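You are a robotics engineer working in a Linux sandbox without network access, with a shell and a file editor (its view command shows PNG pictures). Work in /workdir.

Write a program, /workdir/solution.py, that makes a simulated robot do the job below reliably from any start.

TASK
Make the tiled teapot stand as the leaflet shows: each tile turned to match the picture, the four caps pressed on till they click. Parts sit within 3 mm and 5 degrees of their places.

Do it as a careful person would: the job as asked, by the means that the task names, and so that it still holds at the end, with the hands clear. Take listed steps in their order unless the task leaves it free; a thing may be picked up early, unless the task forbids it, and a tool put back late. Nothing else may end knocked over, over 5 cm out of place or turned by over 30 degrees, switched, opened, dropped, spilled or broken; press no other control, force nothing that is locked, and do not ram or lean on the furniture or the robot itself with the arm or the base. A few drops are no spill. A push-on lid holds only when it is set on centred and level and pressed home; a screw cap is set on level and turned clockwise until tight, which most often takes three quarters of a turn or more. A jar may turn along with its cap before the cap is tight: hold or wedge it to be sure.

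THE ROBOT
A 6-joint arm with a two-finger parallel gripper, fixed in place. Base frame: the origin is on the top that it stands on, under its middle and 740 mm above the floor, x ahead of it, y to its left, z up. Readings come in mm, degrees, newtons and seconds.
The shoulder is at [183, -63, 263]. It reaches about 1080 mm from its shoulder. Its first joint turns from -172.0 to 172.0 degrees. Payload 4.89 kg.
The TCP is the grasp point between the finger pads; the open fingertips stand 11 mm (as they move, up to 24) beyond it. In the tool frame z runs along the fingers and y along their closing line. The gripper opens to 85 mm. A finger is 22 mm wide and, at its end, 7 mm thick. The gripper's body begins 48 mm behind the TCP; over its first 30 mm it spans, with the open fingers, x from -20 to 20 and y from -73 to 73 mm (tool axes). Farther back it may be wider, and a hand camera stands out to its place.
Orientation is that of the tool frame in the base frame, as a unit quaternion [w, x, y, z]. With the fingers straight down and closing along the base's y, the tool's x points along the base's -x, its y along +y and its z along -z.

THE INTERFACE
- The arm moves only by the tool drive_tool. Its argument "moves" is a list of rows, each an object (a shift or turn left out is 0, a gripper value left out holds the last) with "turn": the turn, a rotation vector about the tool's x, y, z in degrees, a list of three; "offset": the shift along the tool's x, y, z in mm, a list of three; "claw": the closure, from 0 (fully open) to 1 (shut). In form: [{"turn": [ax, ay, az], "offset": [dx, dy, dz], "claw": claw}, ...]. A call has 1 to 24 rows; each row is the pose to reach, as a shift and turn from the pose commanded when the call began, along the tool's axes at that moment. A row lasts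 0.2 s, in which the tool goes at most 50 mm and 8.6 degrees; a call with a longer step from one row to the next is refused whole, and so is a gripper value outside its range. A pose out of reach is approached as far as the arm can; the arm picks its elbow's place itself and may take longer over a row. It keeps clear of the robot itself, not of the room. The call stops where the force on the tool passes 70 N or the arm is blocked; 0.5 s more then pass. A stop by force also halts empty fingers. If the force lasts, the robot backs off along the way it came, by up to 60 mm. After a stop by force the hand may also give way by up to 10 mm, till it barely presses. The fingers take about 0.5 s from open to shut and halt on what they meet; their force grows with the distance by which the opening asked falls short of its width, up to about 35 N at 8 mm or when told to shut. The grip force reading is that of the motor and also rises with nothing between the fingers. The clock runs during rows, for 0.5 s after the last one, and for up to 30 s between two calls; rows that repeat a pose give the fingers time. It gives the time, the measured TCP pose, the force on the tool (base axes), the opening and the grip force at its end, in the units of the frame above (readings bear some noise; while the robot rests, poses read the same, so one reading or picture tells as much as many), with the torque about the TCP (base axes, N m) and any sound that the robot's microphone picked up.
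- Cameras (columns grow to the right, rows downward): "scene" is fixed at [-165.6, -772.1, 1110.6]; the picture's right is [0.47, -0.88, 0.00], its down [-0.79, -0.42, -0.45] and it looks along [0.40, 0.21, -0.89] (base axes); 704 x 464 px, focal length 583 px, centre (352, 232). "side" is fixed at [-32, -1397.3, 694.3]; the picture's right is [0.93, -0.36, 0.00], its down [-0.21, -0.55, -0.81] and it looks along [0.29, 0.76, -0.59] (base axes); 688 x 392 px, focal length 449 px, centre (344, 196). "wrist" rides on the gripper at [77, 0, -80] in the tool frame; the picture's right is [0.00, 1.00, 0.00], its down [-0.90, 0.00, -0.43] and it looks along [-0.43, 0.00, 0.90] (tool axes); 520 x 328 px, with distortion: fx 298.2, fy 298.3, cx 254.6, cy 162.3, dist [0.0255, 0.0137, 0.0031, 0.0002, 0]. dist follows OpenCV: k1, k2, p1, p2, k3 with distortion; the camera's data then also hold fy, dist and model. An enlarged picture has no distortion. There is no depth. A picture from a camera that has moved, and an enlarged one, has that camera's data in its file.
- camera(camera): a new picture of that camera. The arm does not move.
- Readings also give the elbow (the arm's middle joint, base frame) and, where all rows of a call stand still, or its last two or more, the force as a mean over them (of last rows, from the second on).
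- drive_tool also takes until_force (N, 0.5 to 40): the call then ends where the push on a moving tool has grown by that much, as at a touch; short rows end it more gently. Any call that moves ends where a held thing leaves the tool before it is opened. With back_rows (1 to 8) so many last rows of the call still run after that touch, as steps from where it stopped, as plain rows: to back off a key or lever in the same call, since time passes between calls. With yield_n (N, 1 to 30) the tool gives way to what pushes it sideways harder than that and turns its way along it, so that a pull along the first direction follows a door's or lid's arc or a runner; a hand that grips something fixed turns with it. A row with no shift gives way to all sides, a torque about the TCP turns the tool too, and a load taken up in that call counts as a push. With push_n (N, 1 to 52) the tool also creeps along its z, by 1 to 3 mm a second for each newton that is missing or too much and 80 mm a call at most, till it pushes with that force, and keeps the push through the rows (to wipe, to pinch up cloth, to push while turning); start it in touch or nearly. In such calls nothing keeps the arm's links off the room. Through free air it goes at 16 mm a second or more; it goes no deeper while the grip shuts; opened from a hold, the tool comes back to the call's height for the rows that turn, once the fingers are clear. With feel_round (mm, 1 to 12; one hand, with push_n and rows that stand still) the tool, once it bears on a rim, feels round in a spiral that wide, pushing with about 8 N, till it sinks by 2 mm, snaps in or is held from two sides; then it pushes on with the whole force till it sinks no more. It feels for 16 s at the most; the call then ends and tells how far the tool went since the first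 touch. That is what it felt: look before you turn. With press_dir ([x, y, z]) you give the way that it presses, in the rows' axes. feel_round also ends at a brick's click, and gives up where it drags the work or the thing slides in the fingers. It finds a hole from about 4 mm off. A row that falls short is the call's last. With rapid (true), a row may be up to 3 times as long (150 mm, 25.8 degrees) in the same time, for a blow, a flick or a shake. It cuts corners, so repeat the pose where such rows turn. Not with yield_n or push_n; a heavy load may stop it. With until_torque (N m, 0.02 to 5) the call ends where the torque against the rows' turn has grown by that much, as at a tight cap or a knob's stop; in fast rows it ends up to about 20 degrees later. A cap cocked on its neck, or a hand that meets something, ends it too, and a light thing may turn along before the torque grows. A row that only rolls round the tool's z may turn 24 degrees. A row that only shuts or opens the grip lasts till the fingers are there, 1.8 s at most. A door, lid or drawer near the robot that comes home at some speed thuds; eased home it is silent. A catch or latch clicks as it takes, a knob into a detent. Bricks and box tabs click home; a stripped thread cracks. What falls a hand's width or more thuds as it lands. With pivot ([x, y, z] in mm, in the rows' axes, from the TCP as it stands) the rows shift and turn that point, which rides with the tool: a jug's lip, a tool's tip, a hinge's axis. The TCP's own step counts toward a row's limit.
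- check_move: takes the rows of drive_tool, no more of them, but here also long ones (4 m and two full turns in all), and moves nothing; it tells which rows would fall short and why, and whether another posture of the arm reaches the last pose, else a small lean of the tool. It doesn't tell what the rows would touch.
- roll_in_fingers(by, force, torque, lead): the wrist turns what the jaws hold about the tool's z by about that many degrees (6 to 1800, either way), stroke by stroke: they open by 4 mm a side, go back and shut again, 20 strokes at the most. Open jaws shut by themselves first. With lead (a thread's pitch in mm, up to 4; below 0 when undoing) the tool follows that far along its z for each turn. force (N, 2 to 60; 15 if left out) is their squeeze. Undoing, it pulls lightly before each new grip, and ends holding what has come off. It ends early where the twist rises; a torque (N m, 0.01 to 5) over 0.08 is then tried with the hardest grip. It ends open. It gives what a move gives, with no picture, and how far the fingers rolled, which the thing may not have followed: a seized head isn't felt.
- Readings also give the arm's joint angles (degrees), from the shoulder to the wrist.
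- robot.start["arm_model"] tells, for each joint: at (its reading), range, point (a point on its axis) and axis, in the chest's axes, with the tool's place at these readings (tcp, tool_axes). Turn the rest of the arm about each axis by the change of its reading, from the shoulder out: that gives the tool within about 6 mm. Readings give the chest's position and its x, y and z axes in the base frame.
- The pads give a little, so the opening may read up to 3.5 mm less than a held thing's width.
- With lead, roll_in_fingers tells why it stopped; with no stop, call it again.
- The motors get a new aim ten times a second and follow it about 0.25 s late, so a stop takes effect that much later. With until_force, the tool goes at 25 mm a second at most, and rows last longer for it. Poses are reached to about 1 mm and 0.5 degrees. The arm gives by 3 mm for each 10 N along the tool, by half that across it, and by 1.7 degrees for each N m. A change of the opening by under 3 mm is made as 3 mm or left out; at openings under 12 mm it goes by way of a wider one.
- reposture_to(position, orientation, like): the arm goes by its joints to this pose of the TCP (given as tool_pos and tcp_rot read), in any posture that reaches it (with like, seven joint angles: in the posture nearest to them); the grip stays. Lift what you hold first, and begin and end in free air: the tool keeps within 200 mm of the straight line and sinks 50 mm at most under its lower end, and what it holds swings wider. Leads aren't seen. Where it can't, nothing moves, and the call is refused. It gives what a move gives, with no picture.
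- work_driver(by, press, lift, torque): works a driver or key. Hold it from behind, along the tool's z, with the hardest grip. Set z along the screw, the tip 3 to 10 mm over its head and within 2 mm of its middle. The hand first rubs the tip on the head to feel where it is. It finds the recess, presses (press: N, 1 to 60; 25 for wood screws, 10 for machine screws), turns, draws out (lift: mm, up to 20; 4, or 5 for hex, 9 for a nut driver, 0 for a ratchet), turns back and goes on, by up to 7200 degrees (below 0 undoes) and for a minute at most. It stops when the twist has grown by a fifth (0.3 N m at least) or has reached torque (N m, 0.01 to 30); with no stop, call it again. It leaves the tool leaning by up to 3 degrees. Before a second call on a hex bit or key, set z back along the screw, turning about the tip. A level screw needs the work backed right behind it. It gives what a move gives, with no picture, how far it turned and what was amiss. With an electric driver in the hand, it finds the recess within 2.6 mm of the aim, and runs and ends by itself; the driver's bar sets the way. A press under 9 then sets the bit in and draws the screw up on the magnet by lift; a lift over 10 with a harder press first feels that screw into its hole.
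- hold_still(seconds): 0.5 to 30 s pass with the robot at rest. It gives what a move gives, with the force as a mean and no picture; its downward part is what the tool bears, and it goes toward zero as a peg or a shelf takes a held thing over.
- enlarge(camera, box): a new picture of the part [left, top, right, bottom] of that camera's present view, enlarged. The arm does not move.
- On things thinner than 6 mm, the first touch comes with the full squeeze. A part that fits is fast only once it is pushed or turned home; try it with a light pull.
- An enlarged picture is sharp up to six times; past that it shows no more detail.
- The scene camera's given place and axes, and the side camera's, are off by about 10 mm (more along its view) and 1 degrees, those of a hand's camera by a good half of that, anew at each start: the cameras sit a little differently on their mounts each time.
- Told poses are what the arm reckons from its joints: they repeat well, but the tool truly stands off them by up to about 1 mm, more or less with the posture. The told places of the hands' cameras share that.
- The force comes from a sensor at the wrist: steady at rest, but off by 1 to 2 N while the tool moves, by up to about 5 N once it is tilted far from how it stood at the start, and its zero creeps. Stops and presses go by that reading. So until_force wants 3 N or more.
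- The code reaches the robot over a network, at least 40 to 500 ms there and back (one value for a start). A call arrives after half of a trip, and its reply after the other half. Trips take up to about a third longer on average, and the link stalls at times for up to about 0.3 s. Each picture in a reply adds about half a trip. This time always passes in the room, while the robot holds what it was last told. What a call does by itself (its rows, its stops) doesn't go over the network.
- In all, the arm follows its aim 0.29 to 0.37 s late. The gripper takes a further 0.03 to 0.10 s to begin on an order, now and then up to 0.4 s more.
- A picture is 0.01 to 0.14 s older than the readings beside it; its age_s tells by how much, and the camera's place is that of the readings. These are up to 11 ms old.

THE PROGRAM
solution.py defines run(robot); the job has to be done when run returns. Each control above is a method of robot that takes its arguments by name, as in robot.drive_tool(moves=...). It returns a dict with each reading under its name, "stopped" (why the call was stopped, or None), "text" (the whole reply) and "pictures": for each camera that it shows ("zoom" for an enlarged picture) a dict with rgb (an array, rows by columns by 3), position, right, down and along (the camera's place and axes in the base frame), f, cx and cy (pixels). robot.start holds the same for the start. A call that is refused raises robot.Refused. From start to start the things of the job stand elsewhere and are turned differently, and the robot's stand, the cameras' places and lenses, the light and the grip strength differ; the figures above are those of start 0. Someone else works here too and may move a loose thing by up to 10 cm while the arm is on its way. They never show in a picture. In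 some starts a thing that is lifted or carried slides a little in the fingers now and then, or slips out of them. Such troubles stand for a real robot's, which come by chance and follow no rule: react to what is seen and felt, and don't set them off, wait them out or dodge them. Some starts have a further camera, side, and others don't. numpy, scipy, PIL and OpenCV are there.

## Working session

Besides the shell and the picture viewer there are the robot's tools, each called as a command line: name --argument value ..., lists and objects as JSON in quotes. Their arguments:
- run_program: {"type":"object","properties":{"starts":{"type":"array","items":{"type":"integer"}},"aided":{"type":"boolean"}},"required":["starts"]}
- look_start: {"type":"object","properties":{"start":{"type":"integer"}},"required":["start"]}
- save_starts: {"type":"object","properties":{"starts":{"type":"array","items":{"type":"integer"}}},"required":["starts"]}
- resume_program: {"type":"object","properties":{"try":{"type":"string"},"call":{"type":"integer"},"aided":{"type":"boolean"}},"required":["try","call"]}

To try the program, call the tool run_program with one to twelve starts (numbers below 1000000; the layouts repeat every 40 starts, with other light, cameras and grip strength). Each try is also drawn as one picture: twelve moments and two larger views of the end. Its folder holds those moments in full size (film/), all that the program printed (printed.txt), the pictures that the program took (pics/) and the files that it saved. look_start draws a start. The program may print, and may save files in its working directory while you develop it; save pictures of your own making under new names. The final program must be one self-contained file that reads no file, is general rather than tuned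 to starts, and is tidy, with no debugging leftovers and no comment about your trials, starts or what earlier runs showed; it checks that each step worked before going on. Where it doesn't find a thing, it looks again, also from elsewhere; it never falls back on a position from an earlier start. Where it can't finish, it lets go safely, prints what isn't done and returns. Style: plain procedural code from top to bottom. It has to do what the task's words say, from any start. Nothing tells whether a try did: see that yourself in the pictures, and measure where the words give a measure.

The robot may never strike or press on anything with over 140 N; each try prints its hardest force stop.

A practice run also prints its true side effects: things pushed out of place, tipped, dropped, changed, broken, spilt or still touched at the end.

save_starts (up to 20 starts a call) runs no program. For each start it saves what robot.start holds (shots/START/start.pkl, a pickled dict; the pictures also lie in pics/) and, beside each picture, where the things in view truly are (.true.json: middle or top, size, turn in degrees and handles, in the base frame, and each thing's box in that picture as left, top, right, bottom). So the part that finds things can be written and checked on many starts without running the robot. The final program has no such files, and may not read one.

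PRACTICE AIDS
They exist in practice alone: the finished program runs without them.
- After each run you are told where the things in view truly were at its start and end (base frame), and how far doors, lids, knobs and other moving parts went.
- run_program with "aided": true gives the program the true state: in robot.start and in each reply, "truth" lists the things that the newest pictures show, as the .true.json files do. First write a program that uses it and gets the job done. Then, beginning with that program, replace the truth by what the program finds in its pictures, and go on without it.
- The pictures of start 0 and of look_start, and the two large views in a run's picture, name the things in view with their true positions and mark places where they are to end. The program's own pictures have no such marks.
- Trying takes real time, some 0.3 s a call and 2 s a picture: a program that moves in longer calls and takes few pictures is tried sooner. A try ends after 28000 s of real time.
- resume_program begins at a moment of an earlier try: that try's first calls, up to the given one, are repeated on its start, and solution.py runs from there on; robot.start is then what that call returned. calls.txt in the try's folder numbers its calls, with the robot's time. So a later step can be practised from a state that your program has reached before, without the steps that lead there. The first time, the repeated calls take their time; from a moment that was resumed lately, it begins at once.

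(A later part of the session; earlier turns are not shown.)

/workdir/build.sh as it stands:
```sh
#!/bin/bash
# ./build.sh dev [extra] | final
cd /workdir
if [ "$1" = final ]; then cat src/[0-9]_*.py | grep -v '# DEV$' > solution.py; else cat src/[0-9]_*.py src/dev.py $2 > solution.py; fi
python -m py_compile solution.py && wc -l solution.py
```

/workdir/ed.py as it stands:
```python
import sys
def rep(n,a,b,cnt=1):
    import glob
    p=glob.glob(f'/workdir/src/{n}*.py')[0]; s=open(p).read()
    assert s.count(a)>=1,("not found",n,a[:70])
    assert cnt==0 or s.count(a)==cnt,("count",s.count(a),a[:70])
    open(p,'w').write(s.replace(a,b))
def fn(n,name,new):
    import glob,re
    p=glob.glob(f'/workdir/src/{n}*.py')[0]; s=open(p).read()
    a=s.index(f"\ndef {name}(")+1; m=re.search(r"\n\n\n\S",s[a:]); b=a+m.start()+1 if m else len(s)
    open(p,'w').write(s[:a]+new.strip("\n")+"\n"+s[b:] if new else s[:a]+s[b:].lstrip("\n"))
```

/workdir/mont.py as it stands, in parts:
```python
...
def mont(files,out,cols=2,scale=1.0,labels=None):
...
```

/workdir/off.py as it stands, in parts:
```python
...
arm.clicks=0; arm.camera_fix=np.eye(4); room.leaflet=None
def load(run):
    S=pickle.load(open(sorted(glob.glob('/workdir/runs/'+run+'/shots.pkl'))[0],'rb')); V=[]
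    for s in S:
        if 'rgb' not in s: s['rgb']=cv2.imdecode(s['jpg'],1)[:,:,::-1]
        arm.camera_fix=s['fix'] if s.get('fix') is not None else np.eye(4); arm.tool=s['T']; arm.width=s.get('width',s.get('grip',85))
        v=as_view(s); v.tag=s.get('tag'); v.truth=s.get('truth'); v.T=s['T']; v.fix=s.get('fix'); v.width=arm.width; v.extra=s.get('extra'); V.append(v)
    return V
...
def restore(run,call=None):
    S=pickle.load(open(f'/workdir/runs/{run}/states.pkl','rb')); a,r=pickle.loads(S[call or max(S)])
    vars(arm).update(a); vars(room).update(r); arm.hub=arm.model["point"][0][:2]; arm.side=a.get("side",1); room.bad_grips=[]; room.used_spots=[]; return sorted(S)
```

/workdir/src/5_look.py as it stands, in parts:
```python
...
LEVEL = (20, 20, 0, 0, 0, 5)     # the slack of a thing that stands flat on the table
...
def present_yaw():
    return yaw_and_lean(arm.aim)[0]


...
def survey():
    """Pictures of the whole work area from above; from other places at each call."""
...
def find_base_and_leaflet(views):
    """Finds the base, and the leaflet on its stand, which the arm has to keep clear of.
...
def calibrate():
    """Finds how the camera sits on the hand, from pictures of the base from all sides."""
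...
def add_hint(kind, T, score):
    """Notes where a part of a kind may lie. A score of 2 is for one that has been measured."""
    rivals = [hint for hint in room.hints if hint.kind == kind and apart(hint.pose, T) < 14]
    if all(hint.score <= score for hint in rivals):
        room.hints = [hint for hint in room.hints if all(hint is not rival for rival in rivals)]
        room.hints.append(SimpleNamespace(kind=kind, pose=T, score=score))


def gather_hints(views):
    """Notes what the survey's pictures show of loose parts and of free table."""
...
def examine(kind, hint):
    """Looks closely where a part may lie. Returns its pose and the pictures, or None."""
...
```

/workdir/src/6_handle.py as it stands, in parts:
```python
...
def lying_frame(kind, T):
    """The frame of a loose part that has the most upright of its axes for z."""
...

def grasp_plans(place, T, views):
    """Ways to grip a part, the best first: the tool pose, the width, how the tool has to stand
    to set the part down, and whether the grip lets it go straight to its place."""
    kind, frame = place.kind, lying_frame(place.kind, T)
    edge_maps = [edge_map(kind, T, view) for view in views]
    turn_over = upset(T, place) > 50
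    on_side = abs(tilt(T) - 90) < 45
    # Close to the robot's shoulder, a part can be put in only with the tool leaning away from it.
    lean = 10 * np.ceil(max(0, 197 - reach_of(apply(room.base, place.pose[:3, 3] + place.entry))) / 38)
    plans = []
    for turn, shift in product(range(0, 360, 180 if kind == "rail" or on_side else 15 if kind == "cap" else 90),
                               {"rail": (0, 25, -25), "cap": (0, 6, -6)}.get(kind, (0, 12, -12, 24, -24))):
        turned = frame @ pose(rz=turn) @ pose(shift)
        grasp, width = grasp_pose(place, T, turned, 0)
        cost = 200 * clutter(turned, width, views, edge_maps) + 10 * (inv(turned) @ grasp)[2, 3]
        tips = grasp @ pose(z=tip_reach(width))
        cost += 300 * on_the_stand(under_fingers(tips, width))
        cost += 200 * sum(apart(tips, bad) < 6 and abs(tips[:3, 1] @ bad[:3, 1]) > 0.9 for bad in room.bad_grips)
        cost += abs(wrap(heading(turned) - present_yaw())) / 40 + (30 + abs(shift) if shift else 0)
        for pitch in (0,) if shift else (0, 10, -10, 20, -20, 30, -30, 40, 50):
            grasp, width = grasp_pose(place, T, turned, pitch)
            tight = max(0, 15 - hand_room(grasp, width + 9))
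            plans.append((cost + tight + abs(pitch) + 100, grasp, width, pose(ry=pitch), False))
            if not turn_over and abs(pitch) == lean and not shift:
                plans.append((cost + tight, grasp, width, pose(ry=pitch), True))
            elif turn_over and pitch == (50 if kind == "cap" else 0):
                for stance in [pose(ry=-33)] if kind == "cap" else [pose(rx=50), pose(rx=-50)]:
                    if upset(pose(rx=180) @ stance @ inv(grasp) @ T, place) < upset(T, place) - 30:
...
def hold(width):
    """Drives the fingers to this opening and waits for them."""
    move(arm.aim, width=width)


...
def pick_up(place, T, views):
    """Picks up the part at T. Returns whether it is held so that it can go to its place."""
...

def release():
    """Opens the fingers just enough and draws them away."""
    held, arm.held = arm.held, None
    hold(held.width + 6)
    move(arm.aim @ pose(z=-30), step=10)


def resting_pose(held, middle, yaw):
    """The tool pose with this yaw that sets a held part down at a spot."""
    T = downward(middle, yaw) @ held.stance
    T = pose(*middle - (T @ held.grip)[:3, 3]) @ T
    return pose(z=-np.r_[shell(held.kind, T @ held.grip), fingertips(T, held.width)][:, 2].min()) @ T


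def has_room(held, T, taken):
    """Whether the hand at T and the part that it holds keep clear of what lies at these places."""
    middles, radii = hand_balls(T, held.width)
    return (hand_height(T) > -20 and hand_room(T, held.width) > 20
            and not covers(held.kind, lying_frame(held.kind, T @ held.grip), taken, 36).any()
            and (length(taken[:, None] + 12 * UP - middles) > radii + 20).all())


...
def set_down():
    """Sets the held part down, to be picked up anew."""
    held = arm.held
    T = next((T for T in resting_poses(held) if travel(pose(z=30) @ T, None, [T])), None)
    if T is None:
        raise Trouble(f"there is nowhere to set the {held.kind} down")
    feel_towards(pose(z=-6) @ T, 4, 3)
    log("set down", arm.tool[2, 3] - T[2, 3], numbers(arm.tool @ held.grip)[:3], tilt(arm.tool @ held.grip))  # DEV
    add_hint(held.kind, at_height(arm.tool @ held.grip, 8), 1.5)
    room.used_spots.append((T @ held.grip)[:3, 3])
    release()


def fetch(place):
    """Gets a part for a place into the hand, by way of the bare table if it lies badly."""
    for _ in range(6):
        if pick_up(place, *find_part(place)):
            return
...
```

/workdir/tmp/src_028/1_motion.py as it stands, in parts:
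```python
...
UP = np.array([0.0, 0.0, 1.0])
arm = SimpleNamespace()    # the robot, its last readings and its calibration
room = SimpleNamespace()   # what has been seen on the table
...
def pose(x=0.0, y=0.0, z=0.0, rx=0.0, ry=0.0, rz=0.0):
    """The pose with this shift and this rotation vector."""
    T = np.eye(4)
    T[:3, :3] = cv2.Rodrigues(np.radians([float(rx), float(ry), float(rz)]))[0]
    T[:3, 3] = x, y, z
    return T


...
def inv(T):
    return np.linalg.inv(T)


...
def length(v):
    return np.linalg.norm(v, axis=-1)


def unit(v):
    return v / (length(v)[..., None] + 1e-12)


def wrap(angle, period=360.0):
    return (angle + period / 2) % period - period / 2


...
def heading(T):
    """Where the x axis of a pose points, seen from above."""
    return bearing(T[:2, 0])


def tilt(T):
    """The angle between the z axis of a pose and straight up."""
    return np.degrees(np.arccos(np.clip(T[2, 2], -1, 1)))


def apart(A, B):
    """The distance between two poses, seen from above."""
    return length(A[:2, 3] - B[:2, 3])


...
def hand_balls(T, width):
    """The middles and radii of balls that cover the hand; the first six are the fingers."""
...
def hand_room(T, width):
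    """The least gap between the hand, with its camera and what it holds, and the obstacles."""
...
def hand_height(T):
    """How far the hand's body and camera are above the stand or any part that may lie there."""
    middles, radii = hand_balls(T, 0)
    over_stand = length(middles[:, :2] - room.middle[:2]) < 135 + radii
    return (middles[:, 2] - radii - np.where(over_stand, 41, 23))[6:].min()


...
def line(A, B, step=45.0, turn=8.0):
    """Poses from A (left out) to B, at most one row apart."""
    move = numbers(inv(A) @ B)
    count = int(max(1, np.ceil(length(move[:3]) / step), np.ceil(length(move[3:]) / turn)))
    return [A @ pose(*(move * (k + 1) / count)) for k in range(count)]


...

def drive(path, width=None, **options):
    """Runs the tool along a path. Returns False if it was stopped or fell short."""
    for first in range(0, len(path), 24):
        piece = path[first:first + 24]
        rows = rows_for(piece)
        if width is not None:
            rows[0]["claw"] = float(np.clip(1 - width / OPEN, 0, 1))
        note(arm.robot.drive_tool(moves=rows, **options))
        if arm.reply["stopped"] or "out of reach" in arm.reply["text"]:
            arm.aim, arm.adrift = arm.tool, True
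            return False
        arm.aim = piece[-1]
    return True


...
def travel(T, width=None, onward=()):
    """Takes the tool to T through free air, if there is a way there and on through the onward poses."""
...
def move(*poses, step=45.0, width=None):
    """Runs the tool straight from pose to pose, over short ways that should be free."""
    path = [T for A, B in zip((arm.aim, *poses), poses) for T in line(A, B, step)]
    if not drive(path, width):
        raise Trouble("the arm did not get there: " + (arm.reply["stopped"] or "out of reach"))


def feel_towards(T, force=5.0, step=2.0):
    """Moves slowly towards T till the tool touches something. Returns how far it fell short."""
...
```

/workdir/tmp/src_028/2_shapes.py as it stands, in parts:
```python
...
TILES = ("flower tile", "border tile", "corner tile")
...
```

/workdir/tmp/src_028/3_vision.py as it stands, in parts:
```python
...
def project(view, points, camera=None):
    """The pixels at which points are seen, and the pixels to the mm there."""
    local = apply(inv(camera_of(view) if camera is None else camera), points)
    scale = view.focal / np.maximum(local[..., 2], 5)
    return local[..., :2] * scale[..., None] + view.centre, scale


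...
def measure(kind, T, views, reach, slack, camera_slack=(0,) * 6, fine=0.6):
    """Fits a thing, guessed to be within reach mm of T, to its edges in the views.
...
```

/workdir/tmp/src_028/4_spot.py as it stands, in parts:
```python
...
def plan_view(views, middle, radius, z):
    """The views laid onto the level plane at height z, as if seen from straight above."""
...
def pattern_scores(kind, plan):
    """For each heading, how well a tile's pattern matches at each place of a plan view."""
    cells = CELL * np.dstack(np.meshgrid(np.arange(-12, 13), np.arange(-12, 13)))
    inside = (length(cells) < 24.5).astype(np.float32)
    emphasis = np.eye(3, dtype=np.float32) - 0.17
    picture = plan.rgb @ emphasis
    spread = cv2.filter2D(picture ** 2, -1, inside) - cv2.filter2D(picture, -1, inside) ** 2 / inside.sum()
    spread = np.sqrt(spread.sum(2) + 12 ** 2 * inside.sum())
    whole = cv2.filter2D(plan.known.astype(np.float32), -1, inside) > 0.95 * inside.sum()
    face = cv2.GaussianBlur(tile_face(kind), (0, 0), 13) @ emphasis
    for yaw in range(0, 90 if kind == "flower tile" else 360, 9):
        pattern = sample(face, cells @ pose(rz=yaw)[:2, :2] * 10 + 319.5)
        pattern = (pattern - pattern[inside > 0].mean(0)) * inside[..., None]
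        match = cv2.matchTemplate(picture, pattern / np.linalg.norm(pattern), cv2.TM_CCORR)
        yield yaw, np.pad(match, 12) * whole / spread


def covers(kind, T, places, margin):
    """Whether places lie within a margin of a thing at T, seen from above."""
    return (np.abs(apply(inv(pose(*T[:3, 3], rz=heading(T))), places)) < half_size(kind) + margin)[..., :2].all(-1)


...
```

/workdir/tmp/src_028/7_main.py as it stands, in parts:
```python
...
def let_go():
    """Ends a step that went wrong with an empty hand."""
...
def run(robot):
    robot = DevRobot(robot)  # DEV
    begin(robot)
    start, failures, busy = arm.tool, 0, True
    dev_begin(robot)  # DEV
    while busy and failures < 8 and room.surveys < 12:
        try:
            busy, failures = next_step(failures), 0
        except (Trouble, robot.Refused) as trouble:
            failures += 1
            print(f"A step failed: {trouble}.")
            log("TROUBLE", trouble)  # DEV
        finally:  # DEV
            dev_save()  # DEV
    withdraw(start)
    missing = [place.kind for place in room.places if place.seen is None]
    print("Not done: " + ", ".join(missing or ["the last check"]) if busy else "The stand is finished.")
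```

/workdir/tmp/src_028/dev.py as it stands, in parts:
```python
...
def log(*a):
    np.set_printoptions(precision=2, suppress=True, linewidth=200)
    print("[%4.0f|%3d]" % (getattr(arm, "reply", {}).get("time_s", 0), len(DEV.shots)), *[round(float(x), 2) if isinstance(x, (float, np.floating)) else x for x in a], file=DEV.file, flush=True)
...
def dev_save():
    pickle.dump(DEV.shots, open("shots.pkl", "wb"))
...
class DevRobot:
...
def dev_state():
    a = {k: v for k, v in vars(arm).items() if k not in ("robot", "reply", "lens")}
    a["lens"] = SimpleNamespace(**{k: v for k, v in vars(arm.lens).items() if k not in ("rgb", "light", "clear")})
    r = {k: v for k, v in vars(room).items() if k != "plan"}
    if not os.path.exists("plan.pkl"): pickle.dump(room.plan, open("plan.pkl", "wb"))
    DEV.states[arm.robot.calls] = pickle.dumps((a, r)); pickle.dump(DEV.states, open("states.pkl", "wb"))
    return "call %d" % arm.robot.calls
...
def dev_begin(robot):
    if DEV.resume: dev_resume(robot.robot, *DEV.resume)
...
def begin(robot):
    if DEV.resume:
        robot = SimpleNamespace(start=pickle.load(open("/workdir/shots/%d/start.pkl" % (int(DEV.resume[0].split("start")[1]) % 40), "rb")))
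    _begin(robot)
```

```bash
cd /workdir && python - <<'E'
from ed import *
rep(1,'''def drive(path, width=None, **options):
    """Runs the tool along a path. Returns False if it was stopped or fell short."""''','''def drive(path, width=None, from_row=0, **options):
    """Runs the tool along a path, with this opening from a row on. Returns False if it was stopped or fell short."""''')
rep(1,'''rows[0]["claw"]''','''rows[from_row]["claw"]''')
fn(6,'release','''
def release():
    """Opens the fingers just enough and draws them away."""
    held, arm.held = arm.held, None
    hold(held.width + 6)
    move(arm.aim @ pose(z=-30), step=10)


def tipping_stroke(held, T):
    """The stroke from T on in which a rail is let go of that has to tip up onto its narrow side; else nothing.

    The hand cannot lean far enough for that, so it draws the rail's lower edge from under it.
    """
    if held.kind != "rail" or tilt(T) > 140 or abs(held.grip[2, 2]) < 0.9:
        return []
    return line(T, pose(*2 * UP - 90 * unit(T[:3, 2] * (1, 1, 0))) @ T, 31)
''')
rep(6,'''    middles, radii = hand_balls(T, held.width)
    return (hand_height(T) > -20 and hand_room(T, held.width) > 20
            and not covers(held.kind, lying_frame(held.kind, T @ held.grip), taken, 36).any()
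            and (length(taken[:, None] + 12 * UP - middles) > radii + 20).all())
''','''    for P in (T, *tipping_stroke(held, T)):
        middles, radii = hand_balls(P, held.width)
        if (hand_height(P) < -20 or hand_room(P, held.width) < 20
                or (length(taken[:, None] + 12 * UP - middles) < radii + 20).any()):
            return False
    return not covers(held.kind, lying_frame(held.kind, T @ held.grip), taken, 36).any()
''')
rep(6,'''travel(pose(z=30) @ T, None, [T])), None)''','''travel(pose(z=30) @ T, None, [T, *tipping_stroke(held, T)])), None)''')
rep(6,'''    room.used_spots.append((T @ held.grip)[:3, 3])
    release()
''','''    room.used_spots.append((T @ held.grip)[:3, 3])
    stroke = tipping_stroke(held, arm.aim)
    if stroke:
        arm.held = None
        drive(stroke, held.width + 6, from_row=1)
    else:
        release()
''')
E
cat > src/x_exp.py <<'E'
def look(kind, last):
    hints = [h for h in room.hints if h.kind == kind]
    hint = max(hints, key=lambda h: h.score); room.hints = [h for h in room.hints if h is not hint]
    return examine(kind, hint)
def run(robot):
    robot = DevRobot(robot); begin(robot); dev_begin(robot)
    views = survey(); find_base_and_leaflet(views); calibrate()
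    room.leaflet = measure("leaflet", room.leaflet, views, 16, LEVEL, fine=8)[0]
    gather_hints(views); room.known = True; log(dev_state())
    lower, upper = room.places[0], room.places[12]
    goal, last = None, None
    try:
        for k in range(7):
            found = look("rail", last)
            if not found: print("lost"); continue
            T, views = found
            print("RESULT", round(tilt(T)), T[:2, 3].round())
            if k == 6: break
            if tilt(T) < 20: goal = upper
            if tilt(T) > 160: goal = lower
            try:
                pick_up(goal, T, views); set_down()
            except Trouble as e:
                print(e); let_go(); add_hint("rail", T, 1.4)
            dev_save()
    finally:
        dev_save()
E
./build.sh dev src/x_exp.py
```

```text
1830 solution.py
```

run_program --starts '[41,43,45,50]' --aided true

```text
start 41: the program crashed; ended at 117 s after 76 calls; force stops 0; side effects: none; picture: runs/032_start41/film.png
truly, at the start (base frame, mm): slate base middle [347.0, -564.0, 18.0], turned -105.0 degrees; flower tile middle [296.0, -376.0, 16.0], turned 95.0 degrees; border tile middle [220.0, -174.0, 16.0], turned -2.0 degrees; corner tile middle [461.0, -243.0, 13.0], turned 117.0 degrees; border tile middle [313.0, -222.0, 16.0], turned -107.0 degrees; corner tile middle [220.0, -260.0, 16.0], turned 2.0 degrees; border tile middle [395.0, -377.0, 16.0], turned -11.0 degrees; corner tile middle [299.0, -290.0, 16.0], turned 4.0 degrees; border tile middle [421.0, -125.0, 15.0], turned -121.0 degrees; corner tile middle [220.0, -346.0, 16.0], turned -178.0 degrees; frame rail middle [273.0, -858.0, 16.0], turned -85.0 degrees; frame rail middle [341.0, -807.0, 16.0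], turned 98.0 degrees; frame rail middle [382.0, -850.0, 16.0], turned -85.0 degrees; frame rail middle [434.0, -846.0, 16.0], turned -85.0 degrees; corner cap middle [185.0, -768.0, 15.0], turned -153.0 degrees; corner cap middle [191.0, -908.0, 15.0], turned 123.0 degrees
truly, at the end (base frame, mm): slate base middle [275.0, -520.0, 18.0], turned -102.0 degrees; flower tile middle [296.0, -376.0, 16.0], turned 95.0 degrees; border tile middle [220.0, -174.0, 16.0], turned -2.0 degrees; corner tile middle [461.0, -243.0, 13.0], turned 117.0 degrees; border tile middle [313.0, -222.0, 16.0], turned -107.0 degrees; corner tile middle [220.0, -260.0, 16.0], turned 2.0 degrees; border tile middle [395.0, -377.0, 16.0], turned -11.0 degrees; corner tile middle [299.0, -290.0, 16.0], turned 4.0 degrees; border tile middle [421.0, -125.0, 15.0], turned -121.0 degrees; corner tile middle [220.0, -346.0, 16.0], turned -178.0 degrees; frame rail middle [273.0, -858.0, 16.0], turned -85.0 degrees; frame rail middle [341.0, -807.0, 16.0], turned 98.0 degrees; frame rail middle [382.0, -850.0, 16.0], turned -85.0 degrees; frame rail middle [434.0, -846.0, 16.0], turned -85.0 degrees; corner cap middle [185.0, -768.0, 15.0], turned -153.0 degrees; corner cap middle [191.0, -908.0, 15.0], turned 123.0 degrees
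Traceback (most recent call last):
  File "solution.py", line 1810, in run
    views = survey(); find_base_and_leaflet(views); calibrate()
                                                    ~~~~~~~~~^^
  File "solution.py", line 940, in calibrate
    raise Trouble("the pictures of the base do not agree")
<run_path>.Trouble: the pictures of the base do not agree

start 43: the program ran to its end; ended at 357 s after 249 calls; force stops 0; side effects: none; picture: runs/032_start43/film.png
truly, at the start (base frame, mm): slate base middle [296.0, -555.0, 18.0], turned 77.0 degrees; flower tile middle [239.0, -767.0, 16.0], turned -127.0 degrees; border tile middle [380.0, -920.0, 16.0], turned -178.0 degrees; corner tile middle [169.0, -837.0, 16.0], turned 178.0 degrees; border tile middle [307.0, -947.0, 16.0], turned -100.0 degrees; corner tile middle [374.0, -834.0, 16.0], turned -174.0 degrees; border tile middle [165.0, -761.0, 16.0], turned -76.0 degrees; corner tile middle [284.0, -841.0, 16.0], turned -88.0 degrees; border tile middle [156.0, -912.0, 16.0], turned -41.0 degrees; corner tile middle [367.0, -748.0, 16.0], turned 6.0 degrees; frame rail middle [336.0, -238.0, 16.0], turned 90.0 degrees; frame rail middle [284.0, -238.0, 16.0], turned 90.0 degrees; frame rail middle [227.0, -238.0, 16.0], turned 90.0 degrees; frame rail middle [175.0, -238.0, 16.0], turned 90.0 degrees; corner cap middle [416.0, -343.0, 15.0], turned 52.0 degrees; corner cap middle [502.0, -282.0, 6.0], turned 136.0 degrees
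truly, at the end (base frame, mm): slate base middle [296.0, -555.0, 18.0], turned 77.0 degrees; flower tile middle [239.0, -767.0, 16.0], turned -127.0 degrees; border tile middle [380.0, -920.0, 16.0], turned -178.0 degrees; corner tile middle [169.0, -837.0, 16.0], turned 178.0 degrees; border tile middle [307.0, -947.0, 16.0], turned -100.0 degrees; corner tile middle [374.0, -834.0, 16.0], turned -174.0 degrees; border tile middle [165.0, -761.0, 16.0], turned -76.0 degrees; corner tile middle [284.0, -841.0, 16.0], turned -88.0 degrees; border tile middle [156.0, -912.0, 16.0], turned -41.0 degrees; corner tile middle [367.0, -748.0, 16.0], turned 6.0 degrees; frame rail middle [336.0, -238.0, 16.0], turned 90.0 degrees; frame rail middle [284.0, -238.0, 16.0], turned 90.0 degrees; frame rail middle [227.0, -238.0, 16.0], turned 90.0 degrees; frame rail middle [571.0, -593.0, 9.0], turned 148.0 degrees; corner cap middle [416.0, -343.0, 15.0], turned 52.0 degrees; corner cap middle [502.0, -282.0, 6.0], turned 136.0 degrees
RESULT 180 [ 175. -239.]
RESULT 180 [ 574. -448.]
RESULT 90 [ 584. -509.]
RESULT 0 [ 567. -602.]
RESULT 90 [ 559. -473.]
RESULT 180 [ 569. -534.]
RESULT 90 [ 571. -594.]

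start 45: the program ran to its end; ended at 479 s after 300 calls; force stops 0; side effects: none; picture: runs/032_start45/film.png
truly, at the start (base frame, mm): slate base middle [412.0, 89.0, 18.0], turned -38.0 degrees; flower tile middle [266.0, 219.0, 16.0], turned 17.0 degrees; border tile middle [66.0, 245.0, 16.0], turned 43.0 degrees; corner tile middle [258.0, 325.0, 16.0], turned -119.0 degrees; border tile middle [91.0, 344.0, 13.0], turned 131.0 degrees; corner tile middle [127.0, 184.0, 16.0], turned 47.0 degrees; border tile middle [367.0, 265.0, 16.0], turned -136.0 degrees; corner tile middle [156.0, 305.0, 16.0], turned -82.0 degrees; border tile middle [194.0, 372.0, 16.0], turned -43.0 degrees; corner tile middle [188.0, 123.0, 16.0], turned -133.0 degrees; frame rail middle [572.0, -199.0, 16.0], turned -44.0 degrees; frame rail middle [609.0, -162.0, 16.0], turned -44.0 degrees; frame rail middle [648.0, -121.0, 16.0], turned -44.0 degrees; frame rail middle [685.0, -84.0, 16.0], turned -44.0 degrees; corner cap middle [453.0, -152.0, 15.0], turned 81.0 degrees; corner cap middle [425.0, -287.0, 6.0], turned 130.0 degrees
truly, at the end (base frame, mm): slate base middle [412.0, 89.0, 18.0], turned -38.0 degrees; flower tile middle [266.0, 219.0, 16.0], turned 17.0 degrees; border tile middle [66.0, 245.0, 16.0], turned 43.0 degrees; corner tile middle [258.0, 325.0, 16.0], turned -119.0 degrees; border tile middle [91.0, 344.0, 13.0], turned 131.0 degrees; corner tile middle [127.0, 184.0, 16.0], turned 47.0 degrees; border tile middle [367.0, 265.0, 16.0], turned -136.0 degrees; corner tile middle [156.0, 305.0, 16.0], turned -82.0 degrees; border tile middle [194.0, 372.0, 16.0], turned -43.0 degrees; corner tile middle [188.0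, 123.0, 16.0], turned -133.0 degrees; frame rail middle [572.0, -199.0, 16.0], turned -44.0 degrees; frame rail middle [112.0, 493.0, 9.0], turned 72.0 degrees; frame rail middle [648.0, -121.0, 16.0], turned -44.0 degrees; frame rail middle [685.0, -84.0, 16.0], turned -44.0 degrees; corner cap middle [453.0, -152.0, 15.0], turned 81.0 degrees; corner cap middle [425.0, -287.0, 6.0], turned 130.0 degrees
RESULT 0 [ 608. -162.]
RESULT 90 [107. 495.]
RESULT 180 [ 89. 507.]
RESULT 180 [ 368. -368.]
the arm stopped on its way: stopped in row 8: the held thing left the tool; the commanded pose is now the measured one
RESULT 0 [ 392. -313.]
the fingers met something on their way round the rail
RESULT 0 [ 392. -313.]
RESULT 90 [111. 493.]

start 50: the program ran to its end; ended at 395 s after 238 calls; force stops 0; side effects: none; picture: runs/032_start50/film.png
truly, at the start (base frame, mm): slate base middle [341.0, -518.0, 18.0], turned -79.0 degrees; flower tile middle [254.0, -347.0, 14.0], turned -17.0 degrees; border tile middle [220.0, -124.0, 16.0], turned -2.0 degrees; corner tile middle [400.0, -211.0, 16.0], turned -92.0 degrees; border tile middle [310.0, -125.0, 16.0], turned -86.0 degrees; corner tile middle [220.0, -210.0, 16.0], turned 2.0 degrees; border tile middle [332.0, -330.0, 16.0], turned 78.0 degrees; corner tile middle [407.0, -297.0, 16.0], turned -119.0 degrees; border tile middle [428.0, -91.0, 16.0], turned -117.0 degrees; corner tile middle [108.0, -338.0, 7.0], turned 179.0 degrees; frame rail middle [261.0, -906.0, 16.0], turned -83.0 degrees; frame rail middle [312.0, -821.0, 16.0], turned -94.0 degrees; frame rail middle [369.0, -825.0, 16.0], turned -94.0 degrees; frame rail middle [421.0, -829.0, 16.0], turned -94.0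 degrees; corner cap middle [256.0, -762.0, 15.0], turned -17.0 degrees; corner cap middle [112.0, -821.0, 6.0], turned 63.0 degrees
truly, at the end (base frame, mm): 
RESULT 0 [ 312. -821.]
RESULT 90 [  98. -579.]
RESULT 180 [  99. -572.]
RESULT 90 [  61. -656.]
RESULT 0 [  38. -639.]
RESULT 90 [ 117. -574.]
RESULT 180 [ 111. -646.]
```

```bash
cd /workdir && grep -h -e 'plan cost' -e 'set down' -e '  -> ' -e '!!' runs/032_start43/log.txt | sed 's/| truth.*//; s/  */ /g' | cut -c1-170 | head -30; echo; grep -h -e 'plan cost' -e 'set down' -e '  -> ' -e '!!' runs/032_start45/log.txt | sed 's/| truth.*//; s/  */ /g' | cut -c1-170 | head -40
```

```text
[ 140| 29] -> [ 175.17 -238.86 15.77] yaw 89.7 tilt 179.76 q 0.97 
[ 140| 29] plan cost 366.54 yaw 89.7 lean 10.0 stance [ 0. 10. 0.] False room 17.47
[ 170| 33] set down -0.83 [ 574.33 -447.08 7.07] 179.39
[ 179| 36] -> [ 574.37 -447.88 7.43] yaw 89.52 tilt 179.68 q 0.97 
[ 179| 36] plan cost 261.71 yaw 89.52 lean 0.0 stance [50. 0. 0.] False room 411.5
[ 206| 40] set down -1.85 [ 572.88 -527.94 11.5 ] 130.24
[ 216| 43] -> [ 583.86 -509.26 9.48] yaw 149.09 tilt 90.23 q 0.9 
[ 216| 43] plan cost 278.75 yaw 149.09 lean 0.0 stance [50. 0. 0.] False room 402.06
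[ 241| 47] set down -0.16 [ 562.15 -608.11 11.33] 40.21
[ 251| 50] -> [ 566.68 -601.58 7.41] yaw 149.19 tilt 0.05 q 0.97 
[ 251| 50] plan cost 259.75 yaw -30.81 lean 0.0 stance [50. 0. 0.] False room 460.71
[ 277| 54] set down -2.15 [ 574.96 -447.35 11.53] 49.95
[ 287| 57] -> [ 559.43 -472.57 9.64] yaw 148.55 tilt 90.22 q 0.68 
[ 287| 57] plan cost 288.76 yaw 148.55 lean 0.0 stance [-50. 0. 0.] False room 360.29
[ 311| 61] set down 0.33 [ 572.62 -527.35 11.25] 140.32
[ 322| 64] -> [ 568.84 -533.93 7.49] yaw 148.25 tilt 179.7 q 0.98 
[ 322| 64] plan cost 278.8 yaw 148.25 lean 0.0 stance [50. 0. 0.] False room 391.71
[ 347| 68] set down -1.95 [ 562.13 -607.68 11.54] 130.34
[ 357| 71] -> [ 571.03 -593.68 9.65] yaw 148.21 tilt 90.22 q 0.86 

[ 197| 27] -> [ 607.93 -161.86 16.25] yaw 135.71 tilt 0.3 q 0.95 
[ 197| 27] plan cost 256.49 yaw 135.71 lean 0.0 stance [50. 0. 0.] False room 167.37
[ 236| 31] set down -1.95 [ 91.22 500.63 11.52] 50.56
[ 255| 34] -> [106.66 495.27 9.58] yaw 75.32 tilt 89.81 q 0.84 
[ 255| 34] plan cost 274.12 yaw -104.68 lean 0.0 stance [-50. 0. 0.] False room 259.9
[ 290| 38] set down -0.65 [ 90.94 499.96 10.5 ] 140.07
[ 303| 41] -> [ 88.73 506.99 7.34] yaw 15.08 tilt 179.85 q 0.99 
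[ 303| 41] plan cost 253.29 yaw 15.08 lean 0.0 stance [50. 0. 0.] False room 258.2
[ 352| 45] set down -0.55 [ 366.97 -376.36 13.13] 130.08
[ 363| 48] -> [ 368.24 -367.85 7.26] yaw 162.33 tilt 179.92 q 0.94 
[ 363| 48] plan cost 281.09 yaw -17.67 lean 0.0 stance [50. 0. 0.] False room 254.28
[ 394| 50] !! stopped in row 8: the held thing left the tool; the commanded pose is now the measured one
[ 405| 53] -> [ 391.83 -313.04 6.87] yaw 13.74 tilt 0.32 q 0.72 
[ 405| 53] plan cost 275.35 yaw 13.74 lean 0.0 stance [50. 0. 0.] False room 228.29
[ 424| 57] -> [ 391.96 -313.02 7.08] yaw 13.71 tilt 0.28 q 0.94 
[ 424| 57] plan cost 262.67 yaw -166.29 lean 0.0 stance [50. 0. 0.] False room 164.96
[ 467| 61] set down -2.05 [ 91.19 500.58 11.78] 50.48
[ 479| 64] -> [110.91 493.41 9.48] yaw 71.65 tilt 89.71 q 0.95 
```

```bash
cd /workdir && python - <<'E'
from ed import *
rep(6,"feel_towards(pose(z=-6) @ T, 4, 3)","feel_towards(pose(z=-6) @ T, 5, 3)")
E
./lg 028_start11 600 2000 150 | sed 's/| truth.*//' | grep -n -e 'examine flower' -e TROUBLE -e '=====' -e ' -> ' | head -40
cat > t10.py <<'E'
from off import *
V=load('028_start11'); restore('028_start11',361)
P=np.array([316,185,18.])
ims=[];names=[]
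for i,v in enumerate(V):
    if v.tag!='survey': continue
    px,s=project(v,P)
    if 20<px[0]<v.size[0]-20 and 20<px[1]<v.size[1]-20 and v.clear[int(px[1]),int(px[0])]:
        pl=plan_view([v],P,80,20)
        if pl.known[40,40]:
            ims.append(cv2.resize(pl.rgb[::-1,:,::-1].astype(np.uint8),None,fx=2.5,fy=2.5)); names.append(str(i))
mont(ims,'tmp/a.png',6,1,names)
E
python t10.py
```

```text
3:[ 855|128] TROUBLE no flower tile is to be found
4:[ 855|128] ===== flower tile [0. 0.] call 514
5:[ 985|143] examine flower tile [318.06 183.01 20. ] 0.66 [(0.73, 2)]
6:[ 988|145] -> [315.97 184.91 15.46] yaw 2.18 tilt 15.4 q 0.95 
15:[1018|149] ===== border tile [ 0. 48.] call 600
17:[1026|152] -> [ 66.48 244.78 15.14] yaw -46.96 tilt 0.21 q 1.0 
24:[1066|158] -> [ 502.47 -406.2 6.63] yaw -46.84 tilt 0.18 q 1.0 
33:[1101|162] ===== border tile [ -0. -48.] call 656
35:[1108|165] -> [174.15 428.42 14.2 ] yaw -72.44 tilt 13.4 q 1.0 
44:[1139|169] ===== border tile [48. 0.] call 685
46:[1147|172] -> [ 98.01 347.11 14.9 ] yaw 65.88 tilt 15.35 q 1.0 
55:[1205|180] ===== border tile [-48. 0.] call 728
58:[1236|187] -> [374.01 239.67 14. ] yaw 118.09 tilt 16.36 q 1.0 
67:[1275|191] ===== corner tile [48. 48.] call 774
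70:[1312|198] -> [301.88 276.61 15.53] yaw 142.06 tilt 0.27 q 0.97 
81:[1368|203] ===== corner tile [-48. 48.] call 828
84:[1409|210] -> [232.79 115.92 15.01] yaw 44.06 tilt 0.35 q 1.0 
95:[1451|215] ===== corner tile [-48. -48.] call 888
98:[1485|222] -> [127.05 184.26 16.05] yaw -133.24 tilt 1.06 q 1.0 
105:[1532|228] -> [ 502.11 -406.26 6.92] yaw -133.37 tilt 0.29 q 1.0 
116:[1576|233] ===== corner tile [ 48. -48.] call 966
118:[1584|236] -> [289.01 359.98 13.6 ] yaw -57.03 tilt 14.78 q 1.0 
129:[1627|241] ===== rail [-82. 0.] call 1002
143:[1688|251] -> [679.48 -83.95 16.56] yaw 135.05 tilt 179.67 q 0.94 
157:[1759|257] ===== rail [82. 0.] call 1078
170:[1807|267] -> [ 640.31 -118.67 16.54] yaw 136.25 tilt 179.85 q 0.83 
183:[1892|277] ===== cap [82. 82.] call 1158
188:[1908|281] -> [ 408.05 -347.02 6. ] yaw 0.0 tilt 0.0 q 0.85 
200:[1971|289] ===== cap [-82. 82.] call 1205
```

View /workdir/tmp/a.png

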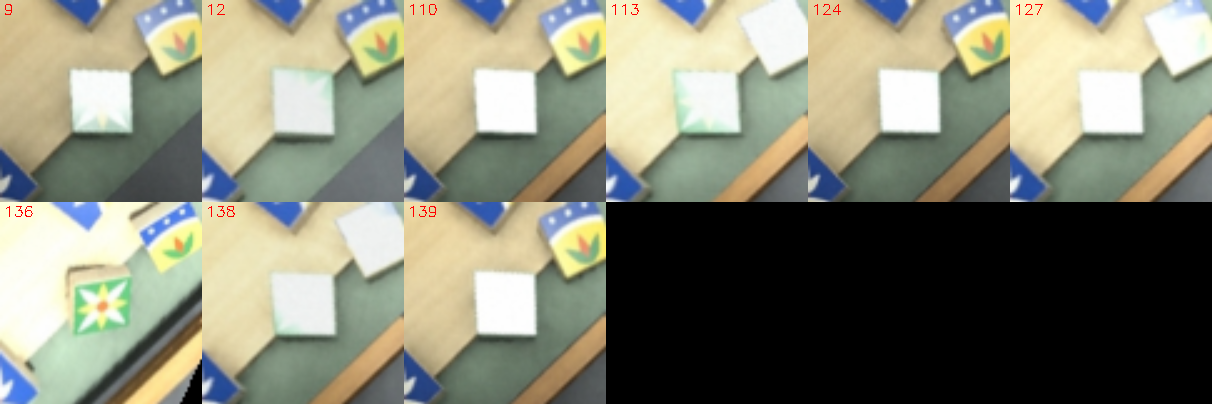

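```bash
cd /workdir && python - <<'E'
from ed import *
rep(4,'''        yield yaw, np.pad(match, 12) * whole / spread
''','''        yield yaw, np.pad(match, 12) * whole / spread
    # A tile that mirrors a lamp shows as a white patch, and may be of any kind.
    white = np.float32(plan.rgb.min(2) > 0.85 * plan.rgb.max(2).clip(220))
    yield 0, np.minimum(1.2 * (cv2.filter2D(white, -1, inside) / inside.sum() - cv2.blur(white, (49, 49))), 0.8)
''')
E
cat > t10.py <<'E'
from off import *
for run in sys.argv[1:]:
    V=load(run); calls=restore(run); restore(run,calls[0])
    S=[v for v in V[:16] if v.tag=='survey']
    truth={}
    for v in S:
        for t in v.truth or []:
            if 'tile' in t['name']: truth[tuple(np.round(t['centre'][:2],-1))]=t
    gather_hints(S)
    out=[]
    for kind in TILES:
        hs=sorted([h for h in room.hints if h.kind==kind],key=lambda h:-h.score)
        def lab(h):
            t=min(truth.values(),key=lambda t:length(t['centre'][:2]-h.pose[:2,3]))
            return ('+' if t['name']==kind else 'o') if length(t['centre'][:2]-h.pose[:2,3])<25 else '-'
        out.append(kind[0]+': '+' '.join('%s%.0f'%(lab(h),100*h.score) for h in hs))
    print(run,' | '.join(out))
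E
for r in runs/028_* runs/027_* runs/032_start4[35]; do python t10.py $(basename $r) & done 2>&1 | cut -c1-260; wait
```

```text
Still running in the background as job /tmp/bash_jobs.1000/4885f870ef9e (pid 4045).
```

```bash
cd /workdir && nproc; uptime; free -g | head -2; cat /tmp/bash_jobs.1000/4885f870ef9e/stdout; ps aux --sort=-%cpu | head -5 | cut -c1-150
```

```text
2
 00:50:33 up  4:29,  0 users,  load average: 8.05, 8.25, 5.62
               total        used        free      shared  buff/cache   available
Mem:               3           2           0           0           0           0
USER       PID %CPU %MEM    VSZ   RSS TTY      STAT START   TIME COMMAND
agent     4059  9.7  0.0      0     0 ?        Z    00:37   1:18 [python3.13] <defunct>
```

```bash
cd /workdir && kill -- -$(cat /tmp/bash_jobs.1000/4885f870ef9e/pid); sleep 2; pkill -f t10.py; sed -i 's/^def load(run):/def load(run,n=None):/; s/    for s in S:$/    for s in S[:n]:/' off.py && sed -i 's/V=load(run);/V=load(run,16);/' t10.py && time timeout 550 python t10.py $(cd runs; ls -d 028_*) 2>&1 | cut -c1-260
```

```text
028_start11 f: +80 -64 -64 -62 | b: +94 +91 +91 +88 o80 -71 -69 -69 -68 o68 -67 -66 o66 -66 -65 -64 -64 -64 o63 -63 o63 -62 | c: +95 +94 +93 +91 o80 -71 -70 -69 -68 -67 -67 -65 -64 o64 -64 -62 -62 -61 -61 -60
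028_start15 f: +86 o78 -71 -68 -66 -64 -62 -60 | b: +95 +90 +86 +78 -71 -71 -69 o68 -68 -68 -68 o67 -67 -66 -65 -64 -63 -62 | c: +94 +94 +92 +91 o78 -73 -71 -68 -68 -67 -66 -66 -66 o65 -64 -64 -64 -62 -62 -62 -61 -61 -61 -61 -61 -61 -61 o60 -60
028_start16 f: +86 -65 | b: +94 +93 +93 +93 -73 -70 o68 o68 o68 -67 -67 -67 o67 -65 -65 -64 -62 -61 | c: +94 +94 +93 +93 -73 -73 -72 -70 o67 -67 -65 -63 -63 o63 o62 -61 -60 -60
028_start17 f: +84 | b: +93 +92 +92 +89 -70 -68 -68 o67 o66 -66 o66 -65 o65 -64 -64 -62 -62 -62 | c: +93 +92 +92 +92 -72 -68 o67 -66 o65 -64 -64 -63 -61
028_start2 f: +86 -65 -62 -61 | b: +95 +94 +94 +92 -69 -68 o68 -68 -68 o67 -67 -66 o66 -65 -65 -65 -62 -61 -61 -61 | c: +95 +94 +94 +93 -75 -72 -71 -69 -69 -68 o67 -67 -65 -65 o64 -62 -62 -61 -61 o61 -61 -61 -60
028_start47 f: +85 o76 | b: +95 +94 +93 +89 -74 -71 -70 -70 -69 -68 o68 o67 o67 -67 -65 o65 | c: +95 +94 +93 +91 o76 -76 -75 -72 -71 -68 -68 o68 o63 -63 -61
028_start52 f: +86 | b: +94 +94 +93 +93 -70 -70 -69 -69 -68 -68 -68 o67 o66 o65 o64 -63 -63 -63 -61 +61 | c: +95 +94 +94 +94 -74 -73 -72 -68 o67 -66 -66 -65 -64 -62 -62 -62 -61
028_start54 f: +87 -68 o61 | b: +95 +94 +93 +92 -71 -71 -70 -70 -69 -68 -68 -68 o68 o67 o67 -67 -67 o65 -61 -60 | c: +94 +94 +93 +92 -71 -71 -70 -68 -68 -65 o64 -64 -62 -62 -61 -61 -61 -60
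028_start8 f: +83 | b: +95 +94 +94 +94 -71 -71 -69 -68 o68 o68 o67 -67 -66 o66 -64 -62 -61 | c: +95 +94 +94 +93 -73 -72 -72 -71 o68 o68 -64 -64 -64 -63 -63 -63 -61 -61 -60 -60 o60
028_start9 f: +86 o80 | b: +94 +93 +93 +92 o80 -72 -69 -69 o69 -68 -68 o67 -67 -66 -66 o66 o66 -65 -63 | c: +93 +93 +91 +86 -69 -68 o65 -63 -62 -61 -61
real	4m56.510s
user	4m40.531s
sys	0m1.762s
```

```bash
cd /workdir && python - <<'E'
from ed import *
rep(4,"np.minimum(1.2 *","np.minimum(1.3 *")
E
./lg 028_start11 150 620 150 | sed 's/| truth.*//' | grep -e 'plan cost' -e TROUBLE -e '=====' -e ' -> ' -e pregr -e gripp | head -50
```

```text
[ 155| 29] pregrasp [ 0. -0. -0. -0. -0. 0.] 0.0
[ 155| 29] TROUBLE the rail is no longer where it was seen
[ 155| 29] ===== rail [ 0. -82.] call 90
[ 163| 32] -> [ 656.89 -173.55 16.58] yaw 135.73 tilt 0.34 q 0.97 
[ 163| 32] plan cost 202.99 yaw -44.27 lean 0.0 stance [0. 0. 0.] True room 149.77
[ 175| 33] pregrasp [ 0.36 -0. -0.6 -0.01 0.08 0.15] 0.91
[ 180| 33] TROUBLE the fingers met something on their way round the rail
[ 180| 33] ===== rail [ 0. -82.] call 105
[ 202| 39] -> [ 656.81 -173.42 16.11] yaw 135.84 tilt 0.09 q 0.97 
[ 202| 39] plan cost 201.24 yaw 135.84 lean 0.0 stance [0. 0. 0.] True room 139.07
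[ 209| 40] pregrasp [ 0.3 -0.3 -0.12 0.02 0.14 -0.05] 0.77
[ 214| 40] TROUBLE the fingers met something on their way round the rail
[ 214| 40] ===== rail [ 0. -82.] call 129
[ 236| 46] -> [ 656.55 -173.63 16.42] yaw 135.92 tilt 0.33 q 0.79 
[ 236| 46] plan cost 390.42 yaw 135.92 lean 0.0 stance [0. 0. 0.] False room 137.41
[ 242| 47] pregrasp [ 0.48 -0.37 -0.17 0.02 0.19 -0.19] 0.87
[ 247| 47] TROUBLE the fingers met something on their way round the rail
[ 247| 47] ===== rail [ 0. -82.] call 153
[ 270| 53] -> [ 656.66 -173.56 16.36] yaw 135.88 tilt 0.3 q 0.8 
[ 270| 53] plan cost 388.87 yaw -44.12 lean 0.0 stance [0. 0. 0.] False room 141.97
[ 276| 54] pregrasp [-0.02 -0.2 -0.38 -0.03 0.12 0.08] 0.8
[ 281| 54] TROUBLE the fingers met something on their way round the rail
[ 281| 54] ===== rail [ 0. -82.] call 177
[ 303| 60] -> [ 656.73 -173.34 16.56] yaw 135.82 tilt 0.14 q 0.98 
[ 303| 60] plan cost 351.9 yaw 135.82 lean 0.0 stance [0. 0. 0.] False room 145.17
[ 310| 61] pregrasp [-0.3 -0.29 -0.56 -0.01 0.05 -0.11] 0.79
[ 315| 61] TROUBLE the fingers met something on their way round the rail
[ 315| 61] ===== rail [ 0. -82.] call 201
[ 337| 67] -> [ 656.73 -173.66 16.48] yaw 135.97 tilt 0.41 q 0.84 
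[ 337| 67] plan cost 400.14 yaw -44.03 lean 0.0 stance [0. 0. 0.] False room 160.52
[ 344| 68] pregrasp [-0.09 -0.08 -0.5 0.08 0. -0.01] 0.95
[ 349| 68] gripped 17.9 of 18.0 force [ 0. -0.5 2.5] [ 0.21 0.17 -0.61 0.13 -0.3 0.13]
[ 392| 74] -> [ 486.14 -349.37 7.38] yaw 136.18 tilt 0.32 q 0.66 
[ 392| 74] plan cost 213.43 yaw -43.82 lean 0.0 stance [0. 0. 0.] True room 338.15
[ 404| 75] pregrasp [-0.05 -0.22 -0.57 -0.02 -0. -0.1 ] 0.94
[ 410| 75] gripped 17.9 of 18.0 force [0.3 0.2 0.4] [-0.22 0.66 -0.02 0. 0. 0.08]
[ 460| 80] ===== rail [ 0. 82.] call 284
[ 507| 87] -> [679.37 -83.99 16.42] yaw 135.08 tilt 179.66 q 0.96 
[ 529| 90] -> [ 565.41 -197.8 16.46] yaw 135.01 tilt 0.31 q 0.6 
[ 529| 90] plan cost 205.32 yaw 135.01 lean 0.0 stance [0. 0. 0.] True room 207.76
[ 549| 91] pregrasp [ 0.01 -0.47 -0.11 0.03 0.02 -0.1 ] 0.86
[ 554| 91] gripped 17.9 of 18.0 force [0. 0.1 0.6] [ 0.63 0.02 -0.44 0.04 0.11 -0.06]
[ 596| 96] ===== flower tile [0. 0.] call 361
```

```bash
cd /workdir && python - <<'E'
from ed import *
rep(6,'''    plans = []
    for turn, shift in product(range(0, 360, 180 if kind == "rail" or on_side else 15 if kind == "cap" else 90),
                               {"rail": (0, 25, -25), "cap": (0, 6, -6)}.get(kind, (0, 12, -12, 24, -24))):
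        turned = frame @ pose(rz=turn) @ pose(shift)
''','''    turns = range(0, 360, 180 if kind == "rail" or on_side else 15 if kind == "cap" else 90)
    shifts = {"rail": (0, 25, -25, 50), "cap": (0, 6, -6)}.get(kind, (0, 12, -12, 24, -24))
    plans = []
    for turn, shift, aside in product(turns, shifts, (0, 3.2, -3.2)):
        turned = frame @ pose(rz=turn) @ pose(shift, aside)
''')
rep(6,'''        cost += 200 * sum(apart(tips, bad) < 6 and abs(tips[:3, 1] @ bad[:3, 1]) > 0.9 for bad in room.bad_grips)
        cost += abs(wrap(heading(turned) - present_yaw())) / 40 + (30 + abs(shift) if shift else 0)
''','''        cost += 200 * sum(likeness(tips, bad) for bad in room.bad_grips)
        cost += abs(wrap(heading(turned) - present_yaw())) / 40 + 8 * abs(aside) + (30 + abs(shift) if shift else 0)
''')
rep(6,'''def grasp_plans(''','''def likeness(A, B):
    """From 0 to 1, how nearly the fingers come down on the same ground at two poses of their tips."""
    between = inv(A) @ B
    return np.exp(-length(between[:2, 3] * (1, 8)) / 20) * (abs(between[1, 1]) > 0.9)


def grasp_plans(''')
rep(7,"failures < 8 and room.surveys < 12","failures < 14 and room.surveys < 12")
E
./build.sh dev; cp -r src tmp/src_033
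```

```text
1813 solution.py
```

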